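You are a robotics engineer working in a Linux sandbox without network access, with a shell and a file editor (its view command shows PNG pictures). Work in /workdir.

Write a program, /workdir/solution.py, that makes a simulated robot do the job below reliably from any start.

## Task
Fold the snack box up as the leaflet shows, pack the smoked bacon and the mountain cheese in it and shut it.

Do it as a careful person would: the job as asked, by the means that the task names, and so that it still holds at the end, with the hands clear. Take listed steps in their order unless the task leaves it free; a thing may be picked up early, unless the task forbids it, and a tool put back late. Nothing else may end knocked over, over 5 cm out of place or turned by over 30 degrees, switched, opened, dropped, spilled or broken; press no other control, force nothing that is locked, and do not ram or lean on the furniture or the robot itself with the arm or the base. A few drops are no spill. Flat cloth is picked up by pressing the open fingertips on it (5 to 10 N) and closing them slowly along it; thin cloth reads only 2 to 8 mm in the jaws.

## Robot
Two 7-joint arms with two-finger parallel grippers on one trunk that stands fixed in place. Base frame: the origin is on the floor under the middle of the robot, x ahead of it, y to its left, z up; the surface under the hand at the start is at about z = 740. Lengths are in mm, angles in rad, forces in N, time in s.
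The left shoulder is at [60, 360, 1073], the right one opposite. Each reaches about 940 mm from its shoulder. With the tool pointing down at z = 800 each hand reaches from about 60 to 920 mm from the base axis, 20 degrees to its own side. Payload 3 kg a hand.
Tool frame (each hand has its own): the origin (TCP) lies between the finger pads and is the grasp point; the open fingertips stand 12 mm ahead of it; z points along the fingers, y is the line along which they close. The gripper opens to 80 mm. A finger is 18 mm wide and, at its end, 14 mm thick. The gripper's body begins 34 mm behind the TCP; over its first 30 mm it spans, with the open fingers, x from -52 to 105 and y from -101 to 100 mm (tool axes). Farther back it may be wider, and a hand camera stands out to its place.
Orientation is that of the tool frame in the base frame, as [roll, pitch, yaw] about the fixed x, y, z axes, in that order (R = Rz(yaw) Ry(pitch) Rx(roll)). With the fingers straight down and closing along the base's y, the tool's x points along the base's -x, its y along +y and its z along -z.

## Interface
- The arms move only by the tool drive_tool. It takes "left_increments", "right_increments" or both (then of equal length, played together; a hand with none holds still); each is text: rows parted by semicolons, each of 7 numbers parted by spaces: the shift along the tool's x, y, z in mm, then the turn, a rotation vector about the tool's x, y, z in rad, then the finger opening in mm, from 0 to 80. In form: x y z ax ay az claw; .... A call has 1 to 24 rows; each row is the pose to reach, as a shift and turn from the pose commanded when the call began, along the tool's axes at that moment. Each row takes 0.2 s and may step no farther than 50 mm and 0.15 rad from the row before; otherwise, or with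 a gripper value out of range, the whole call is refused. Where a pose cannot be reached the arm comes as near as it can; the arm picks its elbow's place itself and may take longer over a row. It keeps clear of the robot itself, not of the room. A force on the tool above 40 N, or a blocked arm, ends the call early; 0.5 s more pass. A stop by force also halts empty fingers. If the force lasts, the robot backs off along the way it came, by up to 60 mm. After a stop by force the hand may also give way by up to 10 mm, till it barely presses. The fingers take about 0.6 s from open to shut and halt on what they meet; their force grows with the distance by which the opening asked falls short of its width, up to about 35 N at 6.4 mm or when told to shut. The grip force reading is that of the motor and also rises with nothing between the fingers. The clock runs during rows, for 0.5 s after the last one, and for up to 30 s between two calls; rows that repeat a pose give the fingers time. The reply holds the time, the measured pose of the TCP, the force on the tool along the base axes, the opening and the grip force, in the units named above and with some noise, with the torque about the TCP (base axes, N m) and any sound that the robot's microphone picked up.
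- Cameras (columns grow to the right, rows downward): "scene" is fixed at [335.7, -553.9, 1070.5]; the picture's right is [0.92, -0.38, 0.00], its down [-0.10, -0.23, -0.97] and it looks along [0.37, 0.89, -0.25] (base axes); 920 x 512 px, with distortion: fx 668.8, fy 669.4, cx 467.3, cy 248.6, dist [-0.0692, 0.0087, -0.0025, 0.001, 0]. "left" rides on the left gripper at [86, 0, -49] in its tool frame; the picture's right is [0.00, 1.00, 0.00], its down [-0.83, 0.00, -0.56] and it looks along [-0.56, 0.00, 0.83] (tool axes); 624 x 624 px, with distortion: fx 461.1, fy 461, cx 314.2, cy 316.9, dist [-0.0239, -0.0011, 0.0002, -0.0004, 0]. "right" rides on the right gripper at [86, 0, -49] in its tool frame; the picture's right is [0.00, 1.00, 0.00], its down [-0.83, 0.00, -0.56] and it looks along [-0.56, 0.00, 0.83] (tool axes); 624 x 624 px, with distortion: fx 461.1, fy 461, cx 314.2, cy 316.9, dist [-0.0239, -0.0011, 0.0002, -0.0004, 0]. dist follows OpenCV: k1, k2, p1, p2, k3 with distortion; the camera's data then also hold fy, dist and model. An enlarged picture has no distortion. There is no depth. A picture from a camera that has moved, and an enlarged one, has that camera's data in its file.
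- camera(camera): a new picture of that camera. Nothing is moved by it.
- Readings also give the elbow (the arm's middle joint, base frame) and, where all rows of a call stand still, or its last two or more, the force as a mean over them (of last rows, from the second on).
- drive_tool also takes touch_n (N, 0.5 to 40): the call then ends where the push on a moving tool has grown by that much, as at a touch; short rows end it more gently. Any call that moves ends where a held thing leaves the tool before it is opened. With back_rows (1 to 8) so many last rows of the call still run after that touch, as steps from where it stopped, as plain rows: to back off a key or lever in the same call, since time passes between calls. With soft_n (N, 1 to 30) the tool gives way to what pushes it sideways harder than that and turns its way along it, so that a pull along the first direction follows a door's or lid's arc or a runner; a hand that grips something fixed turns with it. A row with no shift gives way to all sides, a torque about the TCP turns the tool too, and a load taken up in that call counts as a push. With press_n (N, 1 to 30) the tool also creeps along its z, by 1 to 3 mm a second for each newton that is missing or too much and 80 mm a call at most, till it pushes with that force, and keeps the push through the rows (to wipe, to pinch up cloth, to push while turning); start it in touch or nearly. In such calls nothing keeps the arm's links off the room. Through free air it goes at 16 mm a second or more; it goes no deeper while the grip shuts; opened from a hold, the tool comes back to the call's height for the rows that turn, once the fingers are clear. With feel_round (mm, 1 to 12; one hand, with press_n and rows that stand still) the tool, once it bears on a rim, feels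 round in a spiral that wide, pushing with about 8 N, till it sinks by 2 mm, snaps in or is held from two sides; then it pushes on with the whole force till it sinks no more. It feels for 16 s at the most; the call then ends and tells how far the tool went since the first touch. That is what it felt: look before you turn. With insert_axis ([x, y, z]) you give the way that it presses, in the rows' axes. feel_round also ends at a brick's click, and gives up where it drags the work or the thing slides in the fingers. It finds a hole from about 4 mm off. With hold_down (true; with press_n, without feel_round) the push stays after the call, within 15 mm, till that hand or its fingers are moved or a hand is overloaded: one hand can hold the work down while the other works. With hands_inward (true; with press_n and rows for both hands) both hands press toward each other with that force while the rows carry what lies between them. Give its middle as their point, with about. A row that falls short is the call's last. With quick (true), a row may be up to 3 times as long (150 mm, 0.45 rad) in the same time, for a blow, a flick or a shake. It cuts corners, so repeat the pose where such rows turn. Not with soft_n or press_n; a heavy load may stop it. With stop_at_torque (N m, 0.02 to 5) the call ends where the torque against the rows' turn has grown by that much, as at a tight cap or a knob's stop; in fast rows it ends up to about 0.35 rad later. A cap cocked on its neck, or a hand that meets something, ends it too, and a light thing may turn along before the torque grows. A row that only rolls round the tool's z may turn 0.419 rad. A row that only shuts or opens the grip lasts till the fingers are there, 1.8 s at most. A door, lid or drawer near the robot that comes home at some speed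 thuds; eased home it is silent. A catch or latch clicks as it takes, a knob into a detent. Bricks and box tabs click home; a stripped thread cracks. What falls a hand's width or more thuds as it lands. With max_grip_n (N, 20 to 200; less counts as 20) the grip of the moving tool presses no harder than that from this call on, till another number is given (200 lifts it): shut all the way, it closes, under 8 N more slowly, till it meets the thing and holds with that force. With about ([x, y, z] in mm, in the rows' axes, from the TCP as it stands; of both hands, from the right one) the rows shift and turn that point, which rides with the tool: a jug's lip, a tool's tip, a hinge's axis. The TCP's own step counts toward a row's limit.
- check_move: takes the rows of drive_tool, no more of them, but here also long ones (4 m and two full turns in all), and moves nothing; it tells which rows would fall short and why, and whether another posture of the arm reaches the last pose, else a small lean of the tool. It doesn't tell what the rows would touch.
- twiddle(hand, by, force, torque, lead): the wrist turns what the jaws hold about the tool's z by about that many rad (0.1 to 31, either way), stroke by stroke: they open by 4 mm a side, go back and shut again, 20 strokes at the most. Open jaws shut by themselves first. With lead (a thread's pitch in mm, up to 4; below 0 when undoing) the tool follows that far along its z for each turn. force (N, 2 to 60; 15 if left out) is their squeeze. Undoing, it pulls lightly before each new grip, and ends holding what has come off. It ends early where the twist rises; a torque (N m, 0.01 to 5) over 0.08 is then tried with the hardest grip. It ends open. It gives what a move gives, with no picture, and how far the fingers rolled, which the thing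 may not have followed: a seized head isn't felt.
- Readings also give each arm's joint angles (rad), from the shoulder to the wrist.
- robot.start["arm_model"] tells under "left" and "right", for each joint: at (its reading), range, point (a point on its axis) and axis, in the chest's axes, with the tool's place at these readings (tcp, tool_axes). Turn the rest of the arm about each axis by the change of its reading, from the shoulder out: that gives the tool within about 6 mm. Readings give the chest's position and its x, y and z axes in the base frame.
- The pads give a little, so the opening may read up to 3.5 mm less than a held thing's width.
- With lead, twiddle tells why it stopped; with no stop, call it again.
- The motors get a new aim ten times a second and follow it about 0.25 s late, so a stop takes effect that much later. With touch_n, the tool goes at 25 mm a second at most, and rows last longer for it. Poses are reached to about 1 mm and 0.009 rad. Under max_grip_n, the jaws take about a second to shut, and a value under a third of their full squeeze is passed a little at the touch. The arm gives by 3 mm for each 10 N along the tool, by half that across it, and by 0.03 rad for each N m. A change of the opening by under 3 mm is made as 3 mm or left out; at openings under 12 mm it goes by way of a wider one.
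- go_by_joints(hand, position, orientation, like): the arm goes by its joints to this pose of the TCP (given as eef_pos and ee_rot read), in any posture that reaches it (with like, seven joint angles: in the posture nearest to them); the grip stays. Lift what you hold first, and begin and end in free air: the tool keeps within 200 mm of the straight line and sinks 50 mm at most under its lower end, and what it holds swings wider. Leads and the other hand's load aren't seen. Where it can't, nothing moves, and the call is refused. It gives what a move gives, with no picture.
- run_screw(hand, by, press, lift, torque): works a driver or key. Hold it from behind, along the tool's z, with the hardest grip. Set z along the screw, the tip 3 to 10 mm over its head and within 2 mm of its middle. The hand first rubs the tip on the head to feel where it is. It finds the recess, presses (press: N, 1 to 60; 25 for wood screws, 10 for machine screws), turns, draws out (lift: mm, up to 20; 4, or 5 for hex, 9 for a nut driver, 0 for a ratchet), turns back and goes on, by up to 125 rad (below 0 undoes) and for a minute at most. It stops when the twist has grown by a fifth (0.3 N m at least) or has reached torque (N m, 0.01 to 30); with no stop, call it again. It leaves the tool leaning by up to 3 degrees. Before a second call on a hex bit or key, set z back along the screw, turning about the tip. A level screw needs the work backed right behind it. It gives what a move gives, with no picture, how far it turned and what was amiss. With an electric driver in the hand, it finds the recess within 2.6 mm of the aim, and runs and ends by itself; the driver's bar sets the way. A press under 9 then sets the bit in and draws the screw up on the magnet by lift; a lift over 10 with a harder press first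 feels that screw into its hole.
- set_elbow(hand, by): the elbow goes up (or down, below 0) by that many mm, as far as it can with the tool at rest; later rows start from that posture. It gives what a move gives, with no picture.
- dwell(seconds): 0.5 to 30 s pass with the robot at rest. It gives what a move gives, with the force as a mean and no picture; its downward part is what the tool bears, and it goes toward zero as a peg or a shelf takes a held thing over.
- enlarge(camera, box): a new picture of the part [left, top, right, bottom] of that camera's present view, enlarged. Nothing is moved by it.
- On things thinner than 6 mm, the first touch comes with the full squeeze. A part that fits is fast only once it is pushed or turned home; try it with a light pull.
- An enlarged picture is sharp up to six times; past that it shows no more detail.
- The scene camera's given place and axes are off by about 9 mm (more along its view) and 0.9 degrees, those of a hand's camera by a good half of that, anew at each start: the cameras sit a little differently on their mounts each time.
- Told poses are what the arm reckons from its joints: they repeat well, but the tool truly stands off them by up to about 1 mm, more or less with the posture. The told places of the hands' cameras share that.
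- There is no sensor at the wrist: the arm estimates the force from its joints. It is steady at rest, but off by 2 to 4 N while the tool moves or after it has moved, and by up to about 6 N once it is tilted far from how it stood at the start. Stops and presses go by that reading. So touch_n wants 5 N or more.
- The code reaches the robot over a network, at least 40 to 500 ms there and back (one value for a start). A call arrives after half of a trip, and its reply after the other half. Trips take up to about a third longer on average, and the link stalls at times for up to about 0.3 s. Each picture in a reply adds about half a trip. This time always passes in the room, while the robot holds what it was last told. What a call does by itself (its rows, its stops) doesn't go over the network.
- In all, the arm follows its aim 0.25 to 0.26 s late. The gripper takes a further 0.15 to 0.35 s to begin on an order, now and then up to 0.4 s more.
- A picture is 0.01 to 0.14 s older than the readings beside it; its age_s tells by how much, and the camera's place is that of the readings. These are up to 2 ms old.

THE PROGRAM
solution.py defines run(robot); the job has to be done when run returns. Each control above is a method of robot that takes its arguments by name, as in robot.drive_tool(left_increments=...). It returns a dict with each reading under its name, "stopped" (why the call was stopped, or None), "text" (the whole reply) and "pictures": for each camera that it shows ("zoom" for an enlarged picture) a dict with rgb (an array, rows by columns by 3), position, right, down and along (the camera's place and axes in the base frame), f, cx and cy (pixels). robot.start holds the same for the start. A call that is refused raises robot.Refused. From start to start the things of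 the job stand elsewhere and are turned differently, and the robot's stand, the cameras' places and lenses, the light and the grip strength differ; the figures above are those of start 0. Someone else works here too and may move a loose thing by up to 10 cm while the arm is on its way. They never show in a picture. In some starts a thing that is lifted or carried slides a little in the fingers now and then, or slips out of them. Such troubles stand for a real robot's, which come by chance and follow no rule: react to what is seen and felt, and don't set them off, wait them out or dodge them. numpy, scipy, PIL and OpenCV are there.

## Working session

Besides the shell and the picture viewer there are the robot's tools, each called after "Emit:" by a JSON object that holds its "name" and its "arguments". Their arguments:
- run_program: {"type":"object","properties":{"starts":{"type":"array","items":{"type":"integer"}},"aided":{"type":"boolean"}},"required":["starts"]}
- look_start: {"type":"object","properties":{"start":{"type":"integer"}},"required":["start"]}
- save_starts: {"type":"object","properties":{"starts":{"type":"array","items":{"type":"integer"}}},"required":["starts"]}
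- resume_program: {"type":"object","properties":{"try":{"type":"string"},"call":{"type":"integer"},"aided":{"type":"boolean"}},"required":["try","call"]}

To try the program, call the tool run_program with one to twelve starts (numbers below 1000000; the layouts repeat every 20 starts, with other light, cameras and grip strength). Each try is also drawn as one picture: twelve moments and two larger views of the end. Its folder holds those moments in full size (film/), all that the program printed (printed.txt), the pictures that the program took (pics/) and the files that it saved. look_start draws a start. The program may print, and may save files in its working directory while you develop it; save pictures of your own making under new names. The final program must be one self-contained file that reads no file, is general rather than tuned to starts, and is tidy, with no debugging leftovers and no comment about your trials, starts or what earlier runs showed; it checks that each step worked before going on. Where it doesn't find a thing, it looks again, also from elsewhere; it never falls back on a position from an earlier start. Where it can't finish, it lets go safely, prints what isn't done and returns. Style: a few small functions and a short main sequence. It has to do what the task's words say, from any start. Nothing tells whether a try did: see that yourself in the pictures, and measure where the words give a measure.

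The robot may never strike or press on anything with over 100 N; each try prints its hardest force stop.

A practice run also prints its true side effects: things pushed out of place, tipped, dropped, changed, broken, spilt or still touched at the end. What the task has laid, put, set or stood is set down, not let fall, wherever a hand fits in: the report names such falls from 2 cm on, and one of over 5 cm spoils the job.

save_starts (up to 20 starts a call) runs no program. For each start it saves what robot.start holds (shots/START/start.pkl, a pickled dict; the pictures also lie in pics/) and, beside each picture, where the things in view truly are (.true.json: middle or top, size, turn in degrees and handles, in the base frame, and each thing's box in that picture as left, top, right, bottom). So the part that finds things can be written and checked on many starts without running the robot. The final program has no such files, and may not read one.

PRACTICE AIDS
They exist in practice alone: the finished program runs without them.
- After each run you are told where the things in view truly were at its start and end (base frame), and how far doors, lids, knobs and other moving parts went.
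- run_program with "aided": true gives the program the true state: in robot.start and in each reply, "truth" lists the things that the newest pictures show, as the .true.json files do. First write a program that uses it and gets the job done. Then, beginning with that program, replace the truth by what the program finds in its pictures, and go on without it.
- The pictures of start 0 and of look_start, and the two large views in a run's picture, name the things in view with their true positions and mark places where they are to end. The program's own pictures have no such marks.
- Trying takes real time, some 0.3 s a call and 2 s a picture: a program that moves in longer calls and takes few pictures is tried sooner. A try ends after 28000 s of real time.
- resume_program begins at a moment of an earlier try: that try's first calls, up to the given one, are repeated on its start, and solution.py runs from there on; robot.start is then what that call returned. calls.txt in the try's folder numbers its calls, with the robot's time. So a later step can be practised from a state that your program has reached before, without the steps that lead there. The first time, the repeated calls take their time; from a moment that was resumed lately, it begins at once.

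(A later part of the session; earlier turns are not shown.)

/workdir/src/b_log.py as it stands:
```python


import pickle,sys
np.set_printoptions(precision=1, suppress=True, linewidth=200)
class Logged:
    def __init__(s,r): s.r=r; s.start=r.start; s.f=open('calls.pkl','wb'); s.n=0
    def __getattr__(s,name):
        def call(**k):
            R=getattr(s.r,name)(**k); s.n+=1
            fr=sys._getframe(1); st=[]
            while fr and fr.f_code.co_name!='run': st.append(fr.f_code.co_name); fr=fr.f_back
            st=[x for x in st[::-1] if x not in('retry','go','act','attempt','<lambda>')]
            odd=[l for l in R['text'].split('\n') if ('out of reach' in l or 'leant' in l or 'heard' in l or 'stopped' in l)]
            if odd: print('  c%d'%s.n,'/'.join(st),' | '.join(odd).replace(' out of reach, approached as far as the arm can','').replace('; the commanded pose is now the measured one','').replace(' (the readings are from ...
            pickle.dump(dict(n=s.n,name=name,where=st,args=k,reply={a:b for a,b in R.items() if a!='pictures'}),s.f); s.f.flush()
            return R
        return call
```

```bash
cd /workdir; ls; ls -la src; cat src/mk.sh; wc -l src/*.py; cat src/a_base.py
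```

```text
ang.py
calls.py
dev
ev.py
ev2.py
geo.py
lay.py
looks.py
mont.py
pics
runs
shots
solution.py
src
start0
tab.py
view
vis.py
total 116
drwxr-xr-x 2 agent agent  4096 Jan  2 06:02 .
drwxr-xr-x 9 agent agent  4096 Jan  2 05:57 ..
-rw-r--r-- 1 agent agent  9818 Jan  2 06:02 a_base.py
-rw-r--r-- 1 agent agent  4708 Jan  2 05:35 b_aided.py
-rw-r--r-- 1 agent agent  6504 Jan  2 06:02 b_eyes.py
-rw-r--r-- 1 agent agent  1781 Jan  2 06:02 b_job.py
-rw-r--r-- 1 agent agent  1044 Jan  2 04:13 b_log.py
-rw-r--r-- 1 agent agent  2696 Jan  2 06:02 b_model.py
-rw-r--r-- 1 agent agent  4733 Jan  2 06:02 b_pic.py
-rw-r--r-- 1 agent agent  8043 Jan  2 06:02 b_trk.py
-rw-r--r-- 1 agent agent 20973 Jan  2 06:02 c_steps.py
-rw-r--r-- 1 agent agent  1164 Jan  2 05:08 chk.py
-rw-r--r-- 1 agent agent  2656 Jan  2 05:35 fake.py
-rwxr-xr-x 1 agent agent   259 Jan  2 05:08 mk.sh
-rw-r--r-- 1 agent agent  1347 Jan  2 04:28 off.py
-rw-r--r-- 1 agent agent   571 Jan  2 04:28 t_chk.py
-rw-r--r-- 1 agent agent   596 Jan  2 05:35 t_lid.py
-rw-r--r-- 1 agent agent   932 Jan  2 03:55 t_lock.py
#!/bin/bash
# mk.sh senses-file [tail-file]
cd /workdir/src; cat a_base.py b_model.py b_pic.py b_log.py $1 b_job.py c_steps.py $2 > ../solution.py; python -m pyflakes ../solution.py 2>/dev/null; python -c "import ast;ast.parse(open('../solution.py').read())"
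  254 src/a_base.py
   67 src/b_aided.py
  123 src/b_eyes.py
   45 src/b_job.py
   17 src/b_log.py
   58 src/b_model.py
   91 src/b_pic.py
  165 src/b_trk.py
  487 src/c_steps.py
   22 src/chk.py
   42 src/fake.py
   25 src/off.py
   11 src/t_chk.py
   13 src/t_lid.py
   18 src/t_lock.py
 1438 total
"""Fold the snack box from its flat blank, pack the bacon and the cheese in it and shut it.

Box frame: origin on the table under the middle of the base, v toward the lid, u across it
(away from the robot once the box is squared up), z up.  Lengths are in mm, angles in degrees.
"""
import re
from itertools import product

import cv2
import numpy as np
from scipy.optimize import least_squares
from scipy.spatial.transform import Rotation

TABLE = 740.0
HANDS = ('left', 'right')
SHOULDER = {'left': (60, 360, TABLE), 'right': (60, -360, TABLE)}
UP = np.array([0., 0., 1.])


class Snag(Exception):
    """A move was stopped or did not have its effect; the step may be tried again."""


class GiveUp(Exception):
    """The job cannot be finished."""


# ---------------------------------------------------------------- geometry

def vec(*values):
    return np.array(values, float)


def cos(a):
    return np.cos(np.radians(a))


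def sin(a):
    return np.sin(np.radians(a))


def unit(v):
    return np.asarray(v, float) / np.linalg.norm(v)


def turn(axis, angle):
    return Rotation.from_rotvec(unit(axis) * np.radians(angle)).as_matrix()


def pose(p, R=np.eye(3)):
    T = np.eye(4)
    T[:3, :3], T[:3, 3] = R, p
    return T


def flat_pose(x, y, yaw):
    return pose((x, y, TABLE), turn(UP, yaw))


def yaw_of(T):
    return np.degrees(np.arctan2(T[1, 0], T[0, 0]))


def at(T, points):
    return np.asarray(points, float) @ T[:3, :3].T + T[:3, 3]


def shifted(T, d):
    return pose(T[:3, 3] + d, T[:3, :3])


def twist(T0, T1):
    return Rotation.from_matrix(T0[:3, :3].T @ T1[:3, :3]).as_rotvec()


def between(T0, T1, s):
    R = T0[:3, :3] @ Rotation.from_rotvec(twist(T0, T1) * s).as_matrix()
    return pose(T0[:3, 3] * (1 - s) + T1[:3, 3] * s, R)


inv = np.linalg.inv


def facing(camera, lean=0, toward=0):
    """Fingers down, the camera's side at one bearing, the wrist leaning toward another."""
    x = vec(cos(camera), sin(camera), 0)
    return turn((-sin(toward), cos(toward), 0), lean) @ np.c_[x, np.cross(-UP, x), -UP]


def rolled(lean):
    """Fingers closing along v, the wrist leaning toward the lid (below 0: away from it)."""
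    return facing(180, lean, 90)


def fingertips(R, opening=0):
    """The outer corners of the fingertips, from the TCP."""
    half = opening / 2 + 14
    return vec(*[(x, y, 12) for x in (-9, 9) for y in (-half, half)]) @ R.T


def tips_at(p, R, opening=0):
    """The pose with the tips centred over p and their lowest corner at its height."""
    c = fingertips(R, opening)
    return pose(vec(*p) - (*c[:, :2].mean(0), c[:, 2].min()), R)


def corner_at(p, R, push, opening=0):
    """The pose with the low fingertip corner that leads along the level direction push at p."""
    c = fingertips(R, opening)
    weight = np.exp(c @ (push[0], push[1], -0.6))
    return pose(vec(*p) - weight @ c / weight.sum(), R)


def against(T, points, p, normal, depth):
    """T moved along a face's normal until points (from the TCP) reach depth past p."""
    return shifted(T, -normal * (depth + ((T[:3, 3] + points - p) @ normal).min()))


# ---------------------------------------------------------------- arms

class Arms:
    """Drives the hands along ways of poses, given in a frame that follows the box."""

    def __init__(self, robot):
        self.robot, self.reply, self.heard = robot, robot.start, ''
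        self.frame, self.edge = np.eye(4), None
        self.aim = {h: self.measured(h) for h in HANDS}
        self.opening = {h: float(np.clip(self.width(h), 0, 80)) for h in HANDS}

    def measured(self, hand):
        R = Rotation.from_euler('xyz', self.reply[hand + '_ee_rot']).as_matrix()
        return pose(self.reply[hand + '_eef_pos'], R)

    def width(self, hand):
        return self.reply[hand + '_grip_width']

    def force(self, hand):
        return self.frame[:3, :3].T @ self.reply[hand + '_contact_force']

    def now(self, hand):
        return inv(self.frame) @ self.aim[hand]

    def tip_height(self, hand):
        T = self.measured(hand)
        return T[2, 3] + fingertips(T[:3, :3], self.width(hand))[:, 2].min() - TABLE

    def rows(self, hand, way, step):
        """A way holds poses, (pose, opening) pairs and None for a pause."""
        T, w, rows = self.now(hand), self.opening[hand], []
        for item in way or [None]:
            T1, w1 = item if isinstance(item, tuple) else (item, w)
            T1 = T if T1 is None else T1
            n = max(np.linalg.norm(T1[:3, 3] - T[:3, 3]) / step, np.linalg.norm(twist(T, T1)) / 0.14)
            n = max(1, int(np.ceil(n - 1e-3)))
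            rows += [(between(T, T1, k / n), w + (w1 - w) * k / n) for k in range(1, n + 1)]
            T, w = T1, w1
        return rows

    def text(self, hand, rows):
        steps = [(inv(self.now(hand)) @ T, w) for T, w in rows]
        return '; '.join(' '.join('%.4f' % v for v in (*D[:3, 3], *twist(np.eye(4), D), w))
                         for D, w in steps)

    def go(self, step=40, **args):
        """Follow the ways given as left and right, by at most step mm a row."""
        ways = {h: args.pop(h) for h in HANDS if h in args}
        while any(ways.values()):
            rows = {h: self.rows(h, way, step) for h, way in ways.items()}
            n = min(24, max(map(len, rows.values())))
            done = self.drive({h: (r + r[-1:] * n)[:n] for h, r in rows.items()}, n, args)
            ways = {h: r[done:] for h, r in rows.items()}

    def drive(self, rows, n, args):
        """One call; returns how many rows it ran.  A stop, or a row that falls well short, is a snag."""
        self.reply = self.robot.drive_tool(**{h + '_increments': self.text(h, r) for h, r in rows.items()}, **args)
        text, stopped = self.reply['text'], self.reply['stopped']
        self.heard += text.partition('heard:')[2].partition('\n')[0]
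        short = re.findall(r'row (\d+): [^\n]*?short by (\S+) mm and (\S+) rad', text)
        done = min([n] + [int(row) for row, _, _ in short])
        for hand in HANDS:
            if hand in rows:
                T, self.opening[hand] = rows[hand][done - 1]
                self.aim[hand] = self.frame @ T
            if stopped or hand + ' hand out of reach' in text:
                self.aim[hand] = self.measured(hand)
        if stopped or any(float(mm) > 12 or float(rad) > 0.15 for _, mm, rad in short):
            raise Snag(stopped or 'a pose is out of reach')
        return done

    def attempt(self, **args):
        """A move that may end early without harm."""
        try:
            self.go(**args)
        except Snag:
            pass

    def wait(self, seconds):
        self.reply = self.robot.dwell(seconds=seconds)

    def level(self, T, opening, height):
        """T raised, if need be, until the fingertips are at that height."""
        lowest = T[2, 3] + fingertips(T[:3, :3], opening)[:, 2].min()
        return shifted(T, UP * max(0, height - lowest))

    def rise(self, hand, height=80):
        return [self.level(self.now(hand), self.opening[hand], height), None]

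    def hover(self, hand, T, opening, height=80):
        """The way up, across and to a halt above T."""
        return self.rise(hand, min(height, 80)) + [(self.level(T, opening, height), opening), None, None]

    def hop(self, hand, T, opening, height=80):
        """The way over everything to T, slowing down as it lands."""
        drop = self.level(T, opening, height)[2, 3] - T[2, 3]
        landing = [shifted(T, UP * z) for z in (70, 50, 32, 18, 8, 3, 0) if z < drop]
        return self.hover(hand, T, opening, height) + landing

    def hold(self, hand, T, opening):
        """Pin the card under T with the fingertips, with about 16 N."""
        # A pressing arm gives outward, so it is drawn toward its shoulder as much.
        down = unit(at(inv(self.frame), SHOULDER[hand]) - (*T[:2, 3], 0)) * 0.35 - UP
        self.go(**{hand: self.hop(hand, shifted(T, UP * 7), opening)})
        free = self.force(hand)[2]
        self.go(**{hand: [shifted(T, UP), shifted(T, down * 5)]}, step=1.6)
        push = self.force(hand)[2] - free
        if not (0 < self.tip_height(hand) < 7 and push > 4):
            raise Snag('the %s hand did not land on flat card' % hand)
        self.go(**{hand: [shifted(T, down * np.clip(5 * 16 / push, 4, 8.5))]}, step=1.6)

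    def catch_edge(self, hand, place, inward, push=14):
        """Press a fingertip that skims the table against the card's edge, hard enough to lift it
        by friction.  place(squeeze, z) gives the poses; returns the two values that do it."""
        self.go(**{hand: self.hop(hand, place(-6, 10), 0)})
        self.go(**{hand: [place(-6, 4), None]}, step=3)
        sag, free = self.tip_height(hand) - 4, self.force(hand)
        self.go(**{hand: [place(-6, -2.2 - sag), None]}, step=1)
        floor = self.tip_height(hand)
        if floor > 2.2:
            raise Snag('the %s finger did not land on the table' % hand)
        beyond_table = (self.frame @ place(-6, 0))[0, 3] < self.edge - 16
        z = -4 if beyond_table else floor + 0.3 - sag
        self.go(**{hand: [place(-6, z), None, place(7, z)]}, step=1.7)
        squeeze = np.clip(7 * push / max((free - self.force(hand)) @ inward, 1), 6, 13)
        z -= np.clip((self.tip_height(hand) - z - sag) * squeeze / 7, -1, 4)
        self.go(**{hand: [place(squeeze, z)]}, step=1.7)
        return squeeze, z

    def elbow_up(self, hand):
        """Swing the elbow back above the arm, where it is out of the other arm's way."""
        reach = self.aim[hand][:3, 3] - SHOULDER[hand]
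        aside = unit(np.cross(UP, reach)) @ (self.reply[hand + '_elbow'] - vec(*SHOULDER[hand]))
        if abs(aside) > 70:
            self.reply = self.robot.set_elbow(hand=hand, by=300)
            self.aim[hand] = self.measured(hand)
```

```bash
cd /workdir; cat src/b_model.py src/b_pic.py
```

```text
# ---------------------------------------------------------------- the box

def mirrored(points):
    return [(-u, v) for u, v in points]


def whole(points):
    return points + mirrored(points)[::-1]


SIDE = [(91.5, -94), (139, -94), (139, 94), (91.5, 94)]
FRONT_EAR = [(94, -93.1), (94, -153), (127, -153), (137, -134), (137, -93.1)]
BACK_EAR = [(137, 93.1), (137, 129), (126, 149), (93.5, 149), (93.5, 93.1)]
WING = [(87, 151.5), (93, 153), (102, 158), (110, 167), (118, 180), (126, 195), (126, 305.5), (87, 321)]
INNER = [(88, -151.5), (85, -198), (68, -198), (66, -201), (33, -201), (31, -198)]

# name: parent, a point of the hinge, the way the panel leads from it, outline (all on the flat blank)
PANELS = {
    'base': (None, (0, 0), (0, 1), whole([(91.5, -96.5), (91.5, 96.5)])),
    'far side': ('base', (91.5, 0), (1, 0), SIDE),
    'near side': ('base', (-91.5, 0), (-1, 0), mirrored(SIDE)),
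    'far front ear': ('far side', (0, -93.1), (0, -1), FRONT_EAR),
    'near front ear': ('near side', (0, -93.1), (0, -1), mirrored(FRONT_EAR)),
    'far back ear': ('far side', (0, 93.1), (0, 1), BACK_EAR),
    'near back ear': ('near side', (0, 93.1), (0, 1), mirrored(BACK_EAR)),
    'front wall': ('base', (0, -96.5), (0, -1), whole([(92, -96.5), (92, -144.6)])),
    'wall top': ('front wall', (0, -144.6), (0, -1), whole([(90, -144.6), (90, -151.5)])),
    'inner wall': ('wall top', (0, -151.5), (0, -1), whole(INNER)),
    'back wall': ('base', (0, 96.5), (0, 1), whole([(91, 96.5), (91, 144.5)])),
    'lid': ('back wall', (0, 144.5), (0, 1), whole([(87, 144.5), (87, 327.5)])),
    'far wing': ('lid', (87, 0), (1, 0), WING),
    'near wing': ('lid', (-87, 0), (-1, 0), mirrored(WING)),
    'flap': ('lid', (0, 327.5), (0, 1), whole([(81, 327.5), (70, 367.5)])),
}
BLANK = vec((-139, -201, 0), (139, -201, 0), (139, 367, 0), (-139, 367, 0))
LENS, SIGHT = vec(86, 0, -49), vec(-0.56, 0, 0.83)
FINGER_ROW = 495    # a hand camera sees its own fingers below this row
LEFT_BACK = facing(270, 25, 90)
RIGHT_BACK = facing(90, 35, 270)
LEFT_REST = tips_at((0, 420, 130), rolled(10))
RIGHT_REST = tips_at((0, -260, 130), rolled(0))
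BACK_PIN = tips_at((0, 132, 3), facing(180, 6, 0), 80)
FRONT_PIN = tips_at((0, -128, 3), facing(180, 6, 0), 80)


def panel_poses(angle):
    """Where each panel has gone from its place on the flat blank."""
    poses = {}
    for name, (parent, point, lead, _) in PANELS.items():
        R, pivot = turn((lead[1], -lead[0], 0), angle[name]), vec(*point, 1.5)
        poses[name] = poses.get(parent, np.eye(4)) @ pose(pivot - R @ pivot, R)
    return poses


def outline(name, z=1.5):
    return np.c_[PANELS[name][3], np.full(len(PANELS[name][3]), z)]


# ---------------------------------------------------------------- pictures

class Picture:
    """One camera picture.  Its warmth, log(red / blue), tells card and wood from the grey top."""

    def __init__(self, hand, data, mounts):
        self.hand, self.data, self.mounts = hand, data, mounts
        self.log = np.log(cv2.GaussianBlur(data['rgb'].astype(np.float32), (0, 0), 0.9) + 8)
        self.warmth = self.log[..., 0] - self.log[..., 2]
        self.warmest = cv2.dilate(self.warmth, np.ones((7, 7)))
        layers = [c - cv2.GaussianBlur(c, (0, 0), 5) for c in (1.5 * self.warmth, self.log[..., 1])]
        self.slopes = np.dstack([cv2.Sobel(c, -1, *d, scale=1 / 8) for c in layers for d in ((1, 0), (0, 1))])

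    def camera(self):
        """The camera's pose, corrected by how it truly sits on its mount."""
        d, m = self.data, self.mounts[self.hand]
        told = pose(d['position'], np.c_[d['right'], d['down'], d['along']])
        return told @ pose(m[:3], Rotation.from_rotvec(np.radians(m[3:])).as_matrix())

    def project(self, points):
        d, p = self.data, at(inv(self.camera()), points)
        x, y = np.clip(np.moveaxis(p[..., :2] / np.maximum(p[..., 2:], 1), -1, 0), -2, 2)
        k1, k2, p1, p2, _ = d['dist']
        r = np.minimum(x * x + y * y, 2)
        gain = 1 + k1 * r + k2 * r * r
        return np.stack([d['cx'] + d['f'] * (x * gain + 2 * p1 * x * y + p2 * (r + 2 * x * x)),
                         d['cy'] + d['fy'] * (y * gain + 2 * p2 * x * y + p1 * (r + 2 * y * y))], -1)

    def contrast(self, pixels, normals, reach):
        """How sharply the picture changes along each normal, from -reach to reach pixels."""
        if not len(pixels):
            return np.zeros((0, 2 * reach + 1))
        line = pixels[:, None] + np.arange(-reach, reach + 1)[:, None] * normals[:, None]
        slopes = sample(self.slopes, line, 0).reshape(len(pixels), -1, 2, 2)
        by_card = sample(self.warmest, line, 0) > 0.25
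        return np.linalg.norm(np.einsum('nscd,nd->nsc', slopes, normals), axis=2) * by_card


def sample(image, pixels, outside=np.nan):
    return cv2.remap(image, pixels.astype(np.float32), None, cv2.INTER_LINEAR, borderValue=[outside] * 4)


def grid(xs, ys):
    return np.stack(np.broadcast_arrays(xs[:, None], ys, TABLE), -1)


def table_edge(pictures):
    """The x of the table's front edge, which lies a rim's width before the grey top begins."""
    xs, votes = np.arange(220., 620), 0
    for picture in pictures:
        warmth = sample(picture.warmth, picture.project(grid(xs, np.arange(-400., 600, 4))))
        votes = votes + ((warmth[:-16] > 0.3) & (warmth[8:-8] < 0.2) & (warmth[16:] < 0.2)).sum(1)
    return xs[np.convolve(votes, np.ones(7), 'same').argmax()] + 4 - 17


def block(x0, x1, half_width, z0, z1):
    return vec(*[(x, y, z) for x in (x0, x1) for y in (-half_width, half_width) for z in (z0, z1)])


def locate(pictures, likely, parts, guess, reach, turns, cell, edge=0):
    """Search about a guess for a thing made of convex parts.  likely(picture) runs from -1 to 1
    for each pixel.  Returns the pose and a score that is 2 if all inside fits and nothing around."""
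    half = int(max(np.abs(part[:, :2]).max() for part in parts) * 1.5 / cell) + 6
    cells = np.arange(-half - reach // cell, half + reach // cell + 1) * cell
    points = grid(guess[0, 3] + cells, guess[1, 3] + cells)
    views = [sample(likely(p)[:FINGER_ROW], p.project(points)) for p in pictures]
    evidence = np.nansum(views, 0) / np.maximum(np.isfinite(views).sum(0), 1) * (points[..., 0] > edge)
    eye, best = pictures[0].camera()[:3, 3], (guess, -9)
    for yaw in turns:
        T, inside = guess @ pose((0, 0, 0), turn(UP, yaw)), np.zeros((2 * half + 1,) * 2, np.float32)
        for part in parts:
            rays = at(T, part) - eye
            shadow = eye + rays * (TABLE - eye[2]) / rays[:, 2:] - guess[:3, 3]
            cv2.fillConvexPoly(inside, cv2.convexHull(np.int32(8 * (shadow[:, 1::-1] / cell + half))), 1, shift=3)
        around = cv2.dilate(inside, cv2.getStructuringElement(cv2.MORPH_ELLIPSE, (11, 11))) - inside
        score = cv2.filter2D(evidence, -1, inside / inside.sum() - around / around.sum())[half:-half, half:-half]
        i, j = np.unravel_index(score.argmax(), score.shape)
        if score[i, j] > best[1]:
            best = shifted(T, (cells[i + half], cells[j + half], 0)), score[i, j]
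    return best


def warm(picture):
    return np.clip((picture.warmth - 0.22) / 0.12, -1, 1)


def tinted(tint):
    """Green against red and blue is high on the cheese, low on the bacon and near 0 on all else."""
    return lambda picture: np.clip((picture.log @ np.float32((-1, 2, -1)) / tint - 1) * 3, -1, 1)
```

```bash
cd /workdir; cat src/b_trk.py src/b_eyes.py
```

```text
# ---------------------------------------------------------------- following the box by its edges

NAMES = list(PANELS)


def blank_map():
    """The number of the panel at each half millimetre of the flat blank, or -1."""
    numbers = np.full((1200, 600), -1, np.int16)
    for k, name in enumerate(NAMES):
        cv2.fillPoly(numbers, [np.int32(2 * (outline(name)[:, :2] + (150, 220)))], k)
    return numbers


def panel_at(points, numbers=blank_map()):
    column, row = np.int32(np.clip(2 * (points[:, :2] + (150, 220)), 0, (599, 1199))).T
    return numbers[row, column]


def edge_points():
    """Points along both faces' edges: panel, the panel that hinges there, place, way out of the panel."""
    rows = []
    for k, name in enumerate(NAMES):
        corners = outline(name)
        for a, b in zip(corners, np.roll(corners, -1, 0)):
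            n = int(np.linalg.norm(b - a) / 4)
            for s in (np.arange(n) + 0.5) / max(n, 1):
                p, out = a + s * (b - a), np.cross(unit(b - a), UP)
                inner, outer = panel_at(vec(p - out, p + out))
                out, beside = (out, outer) if inner == k else (-out, inner)
                hinge = max(k, beside) if beside >= 0 else 0
                rows += [(k, hinge, *p[:2], z, *out) for z in ((0,) if hinge else (0, 3))]
    rows = np.array(rows)
    return rows[:, 0].astype(int), rows[:, 1].astype(int), rows[:, 2:5], rows[:, 5:]


OWNER, HINGE, SPOT, OUT = edge_points()


def carried_by(name):
    """The numbers of a panel and of all that hang on it."""
    return [NAMES.index(name)] + [k for child in NAMES if PANELS[child][0] == name for k in carried_by(child)]


def placed(frame, angle, chosen):
    """Where the chosen edge points are, and how their panels are turned."""
    T = (frame @ np.array(list(panel_poses(angle).values())))[OWNER[chosen]]
    return np.einsum('nij,nj->ni', T[:, :3, :3], SPOT[chosen]) + T[:, :3, 3], T[:, :3, :3]


def seen_edges(picture, frame, angle, panels=range(len(NAMES))):
    """The edge points in sight: their numbers, pixels, normals in the picture and weights."""
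    bent = vec(90, *[angle[name] for name in NAMES[1:]])[HINGE] > 50
    chosen = np.flatnonzero(np.isin(OWNER, panels) & bent)
    points, R = placed(frame, angle, chosen)
    eye = picture.camera()[:3, 3]
    sight = np.einsum('nij,ni->nj', R, eye - points)
    face, rim = sight[:, 2] * (SPOT[chosen, 2] - 1.5) > 0, (sight * OUT[chosen]).sum(1) > 0
    pixels = picture.project(points)
    along = picture.project(points + np.einsum('nij,nj->ni', R, np.cross(UP, OUT[chosen]))) - pixels
    length = np.linalg.norm(along, axis=1) + 1e-9
    seen = (face | rim) & (pixels > 6).all(1) & (pixels < (618, FINGER_ROW)).all(1)
    for k, T in enumerate(panel_poses(angle).values()):
        a, b = at(inv(frame @ T), eye) - 1.5 * UP, at(inv(frame @ T), points) - 1.5 * UP
        crossing = a + (b - a) * (a[2] / (a[2] - b[:, 2] + 1e-9))[:, None]
        seen &= (OWNER[chosen] == k) | (a[2] * b[:, 2] > 0) | (panel_at(crossing) != k)
    weights = np.where(face & rim, 0.3, 1) * np.minimum(length, 1)
    return chosen[seen], pixels[seen], (along[:, ::-1] * (1, -1) / length[:, None])[seen], weights[seen]


def likeness(contrast):
    return contrast ** 2 / (contrast ** 2 + 0.04 ** 2)


def nudged(frame, x, y, yaw, about=(0, 0, 0)):
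    R = turn(UP, yaw)
    return frame @ pose(vec(x, y, 0) + about - R @ about, R)


def search_pose(picture, frame, angle, panels, span):
    """The frame, within span mm, that lays the most edge points on edges of the picture."""
    chosen, pixels, normals, weights = seen_edges(picture, frame, angle, panels)
    if len(chosen) < 15:
        return frame
    middle = at(inv(frame), placed(frame, angle, chosen)[0].mean(0))
    shift = [((picture.project(placed(nudged(frame, *d, middle), angle, chosen)[0]) - pixels) * normals).sum(1)
             for d in np.diag((1, 1, 0.4))]
    steps = np.arange(-span, span + 0.1, span / 12)
    moves = np.stack(np.meshgrid(steps, steps, steps), -1).reshape(-1, 3)
    fit = cv2.dilate(likeness(picture.contrast(pixels, normals, 90)), np.ones((1, 3)))
    hits = fit[np.arange(len(fit)), np.clip(np.rint(moves @ shift).astype(int) + 90, 0, 180)]
    best = moves[np.argmax(hits @ weights - 0.5 * np.linalg.norm(moves, axis=1))]
    return nudged(frame, *best * (1, 1, 0.4), middle)


def search_angles(picture, frame, angle, names):
    """The angles of one hinge, or of two in a row, at which the edges that they carry fit best."""
    tries, reach = (range(-24, 112, 2), 1) if len(names) == 1 else (range(0, 97, 4), 5)
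    expected = [angle[name] for name in names]

    def score(values):
        trial = {**angle, **dict(zip(names, values))}
        _, pixels, normals, weights = seen_edges(picture, frame, trial, carried_by(names[0]))
        fit = likeness(picture.contrast(pixels, normals, reach).max(1)) - 0.4 - reach / 50
        return fit @ weights - min(np.abs(vec(*values) - expected).sum() / 10, 2)

    return dict(zip(names, max([expected, *product(tries, repeat=len(names))], key=score)))


def matches(picture, frame, angle, reach):
    """Pairs each edge point in sight with the sharpest change of the picture near it."""
    chosen, pixels, normals, weights = seen_edges(picture, frame, angle)
    contrast = picture.contrast(pixels, normals, reach + 1)
    inner, before, after = contrast[:, 1:-1], contrast[:, :-2], contrast[:, 2:]
    offsets = np.arange(-reach, reach + 1)
    peaks = likeness(inner) * (inner >= np.maximum(before, after)) * np.exp(-0.5 * (offsets / reach) ** 2)
    best = np.arange(len(chosen)), peaks.argmax(1)
    bow = np.maximum(2 * inner[best] - before[best] - after[best], 1e-6)
    offset = offsets[best[1]] + np.clip((after[best] - before[best]) / (2 * bow), -0.5, 0.5)
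    return chosen, pixels + offset[:, None] * normals, normals, weights * peaks[best]


def misfit(picture, frame, angle, pairs):
    chosen, pixels, normals, weights = pairs
    miss = ((picture.project(placed(frame, angle, chosen)[0]) - pixels) * normals).sum(1)
    return np.sqrt(weights) * miss / np.sqrt(1 + np.abs(miss))


def track(picture, frame, angle, names=(), span=12):
    """The box's frame and hinge angles in a picture, and the share of its edges that are found.
    The hinges in names may stand at any angle; all else is near where it was."""
    loose = carried_by(names[0]) if names else []
    frame = search_pose(picture, frame, angle, [k for k in range(len(NAMES)) if k not in loose], span)
    angle = {**angle, **(search_angles(picture, frame, angle, names) if names else {})}
    bent = [name for name in {*names, *(PANELS[name][0] for name in names)} if abs(angle[name]) > 4]
    leeway = vec(4, 4, 1.5, *[3] * len(bent))

    def state(x):
        return nudged(frame, *x[:3]), {**angle, **{name: angle[name] + d for name, d in zip(bent, x[3:])}}

    x = leeway * 0
    for reach in (6, 4, 3, 2):
        pairs = matches(picture, *state(x), reach)
        x = least_squares(lambda x: np.r_[misfit(picture, *state(x), pairs), 2 * x / leeway], x,
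                          x_scale=leeway, max_nfev=6).x
    return (*state(x), pairs[3].sum() / max(seen_edges(picture, *state(x))[3].sum(), 20))


def fit_mounts(pictures, frame):
    """Corrects both cameras' mounts from pictures of the flat blank; returns the blank's frame."""
    flat, x = dict.fromkeys(NAMES, 0), np.zeros(15)
    pairs = [matches(p, track(p, frame, flat, span=24)[0], flat, 16) for p in pictures]

    def misfits(x):
        for picture in pictures:
            picture.mounts.update(zip(HANDS, x[3:].reshape(2, 6)))
        return np.concatenate([misfit(p, nudged(frame, *x[:3]), flat, found) for p, found in zip(pictures, pairs)]
                              + [x[3:] / np.tile((3, 3, 3, 0.5, 0.5, 0.5), 2)])

    for reach in (12, 8, 5, 3, 2, 2):
        x = least_squares(misfits, x, max_nfev=12).x
        misfits(x)
        pairs = [matches(p, nudged(frame, *x[:3]), flat, reach) for p in pictures]
    return nudged(frame, *x[:3])


# ---------------------------------------------------------------- what is where

FOOD = {'bacon': (57.5, 25, -0.17), 'cheese': (52.5, 26, 0.32)}    # half length, half width, tint
BOARD = block(-75, 75, 95, 0, 8)
STEEP = facing(180, 15, 0)


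class Senses:
    """Keeps the box's frame (in arms.frame), its hinge angles and the board's pose up to date."""

    def __init__(self, robot):
        self.robot, self.arms = robot, Arms(robot)
        self.mounts = dict.fromkeys(HANDS, np.zeros(6))
        self.angle = dict.fromkeys(PANELS, 0.)
        self.board = self.board_side = self.last = None

    def picture(self, hand):
        self.last = Picture(hand, self.robot.camera(camera=hand)['pictures'][hand], self.mounts)
        return self.last

    def view(self, hand, R, target, distance):
        """A picture of a point of the table, from no nearer to the trunk than the arm likes."""
        arms = self.arms
        T = arms.frame @ pose(vec(*target[:2], 0) - R @ (LENS + distance * SIGHT), R)
        T[0, 3] = max(T[0, 3], 380)
        arms.attempt(**{hand: arms.hover(hand, inv(arms.frame) @ T, 80)})
        return self.picture(hand)

    def survey(self):
        """Find the table's edge, the blank and the board, and learn how the cameras sit."""
        arms, pictures = self.arms, []
        for x, y in ((400, 40), (560, 40), (480, 200), (480, -120)):
            arms.attempt(left=[(pose((x, y + 210, 340), STEEP), 80), None],
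                         right=[(pose((x, y - 210, 340), STEEP), 80), None])
            pictures += [self.picture(hand) for hand in HANDS]
            arms.edge = table_edge(pictures)
            blank, fit = locate(pictures, warm, [outline(name) for name in PANELS], flat_pose(x, y, 0), 400,
                                range(-90, 91, 3), 5, arms.edge + 22)
            if len(pictures) > 2 and fit > 0.8 and self.find_board(pictures):
                break
        else:
            raise GiveUp('finding the blank and the board')
        arms.frame = self.calibrate(blank)
        arms.edge = table_edge(pictures)
        self.find_board(pictures)

    def find_board(self, pictures):
        pictures = [picture for picture in pictures if picture.hand == 'right']
        cheese, _ = locate(pictures, tinted(FOOD['cheese'][2]), [block(-50, 50, 25, 8, 27)],
                           flat_pose(600, -100, 0), 400, range(0, 180, 15), 5, self.arms.edge + 22)
        self.board, fit = locate(pictures, warm, [BOARD], cheese, 120, range(0, 180, 3), 3, self.arms.edge + 22)
        self.board_side = at(self.board, BOARD)[:, 1].max()
        return fit > 1

    def calibrate(self, blank):
        """Both cameras look at the blank from several sides."""
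        views = (('right', facing(180, 15, 270), -40, 360), ('right', facing(130, 20, 270), -80, 280),
                 ('right', facing(250, 15, 270), -80, 280), ('left', STEEP, -40, 360),
                 ('left', facing(110), 100, 300), ('left', STEEP, 240, 320), ('left', LEFT_BACK, 160, 280))
        pictures, arms = [], self.arms
        for hand, R, v, distance in views:
            aside = 'left' if hand == 'right' else 'right'
            arms.attempt(**{aside: [pose((500, 480 if aside == 'left' else -300, 300), STEEP)]})
            pictures.append(self.view(hand, R, at(blank, (0, v, 0)), distance))
        frame = fit_mounts(pictures, blank)
        if np.median([track(picture, frame, self.angle)[2] for picture in pictures]) < 0.6:
            raise Snag('the blank is not where it was seen')
        return frame

    def look(self, hand, *names):
        """Follow a small move of the box, and measure the named hinges."""
        frame, angle, share = track(self.picture(hand), self.arms.frame, self.angle, names)
        if share < 0.45:
            raise Snag('the box is not where it was')
        self.arms.frame, self.angle = frame, angle

    def find_box(self, *names):
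        """Look for the box from high up, wherever it has got to, and measure the named hinges."""
        parts = [at(T, outline(name)) for name, T in panel_poses(self.angle).items()]
        for v, distance in ((50, 240 + 1.2 * self.headroom()), (160, 500), (-60, 500)):
            picture = self.view('left', STEEP, (0, v), distance)
            guess, _ = locate([picture], warm, parts, self.arms.frame, 150, range(-45, 46, 3), 4, self.arms.edge + 22)
            frame, angle, share = max((track(picture, start, self.angle, names, 20) for start in (self.arms.frame, guess)),
                                      key=lambda found: found[2])
            if share > 0.5:
                self.arms.frame, self.angle = frame, angle
                return
        raise GiveUp('finding the box')

    def headroom(self):
        """A height at which the fingertips pass over all of the box."""
        return max(100, 35 + max(at(T, outline(name))[:, 2].max() for name, T in panel_poses(self.angle).items()))

    def support(self, T):
        """The height of what lies under a pose: the box's floor, the board or the table."""
        for frame, size, height in ((self.arms.frame, (90, 90), 3), (self.board, (75, 95), 8)):
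            if (np.abs(at(inv(frame), T[:3, 3])[:2]) < size).all():
                return height
        return 0

    def see_food(self, name, guess):
        """The pose of a pack's underside in the last picture, if it is near the guess.  A pack is
        known by its two coloured ends, on either side of the label."""
        length, width, tint = FOOD[name]
        T = flat_pose(*(self.arms.frame @ guess)[:2, 3], 0)
        for reach, turns, cell in ((200, range(0, 180, 6), 3), (15, range(-6, 7, 2), 1.5)):
            z = self.support(T)
            ends = [block(a, b, width, z, z + 19) for a, b in ((-length, -31), (31, length))]
            T, fit = locate([self.last], tinted(tint), ends, T, reach, turns, cell, self.arms.edge)
        return inv(self.arms.frame) @ shifted(T, UP * z) if fit > 0.7 else None

    def find_food(self, name):
        """Look for a pack on the board, then in the box and round about."""
        board = inv(self.arms.frame) @ self.board
        for guess, distance in ((board, 300), (np.eye(4), 300), (shifted(board, (60, -80, 0)), 420),
                                (shifted(board, (-60, 80, 0)), 420)):
            self.view('right', STEEP, guess[:3, 3], distance)
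            food = self.see_food(name, guess)
            if food is not None:
                return food
        raise GiveUp('finding the ' + name)
```

```bash
cd /workdir; cat src/b_job.py
```

```text
class Job(Senses):
    """Adds the moves that all steps share, and knows which hand pins the box."""

    pinned = None

    def expect(self, name, bent_to):
        """A crease springs back by about half."""
        self.angle[name] = np.interp(bent_to, (0, 64, 120, 156), (0, 30, 62, 86))

    def is_at(self, goal, v, slack):
        """Whether the box's middle line, at v, is that near to where it should be."""
        off = inv(goal) @ self.arms.frame
        return np.abs(at(off, (0, v, 0)) - (0, v, 0)).max() < slack and abs(yaw_of(off)) < slack * 0.35

    def release(self):
        self.arms.attempt(**{h: self.arms.rise(h, 100) for h in HANDS}, step=20)
        self.pinned = None

    def park(self, hand):
        arms, rest = self.arms, LEFT_REST if hand == 'left' else RIGHT_REST
        height = self.headroom()
        arms.attempt(**{hand: arms.rise(hand, height) + arms.hover(hand, rest, arms.opening[hand], height)[2:]})
        arms.elbow_up(hand)

    def pin(self, hand, T, opening):
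        """Hold the box down with one hand, unless it does so already."""
        if self.pinned is not None and np.abs(self.pinned - self.arms.frame @ T).max() < 12:
            return
        self.release()
        self.park('left' if hand == 'right' else 'right')
        self.arms.elbow_up(hand)
        self.arms.hold(hand, T, opening)
        self.pinned = self.arms.frame @ T

    def stand_back(self):
        """Let go of whatever is pinched and take both hands away."""
        arms = self.arms
        for hand in HANDS:
            if arms.opening[hand] == 0 and arms.width(hand) > 1.5:
                arms.attempt(**{hand: [(None, min(80, arms.width(hand) + 16)), None, None]})
        self.release()
        for hand in HANDS:
            self.park(hand)
```

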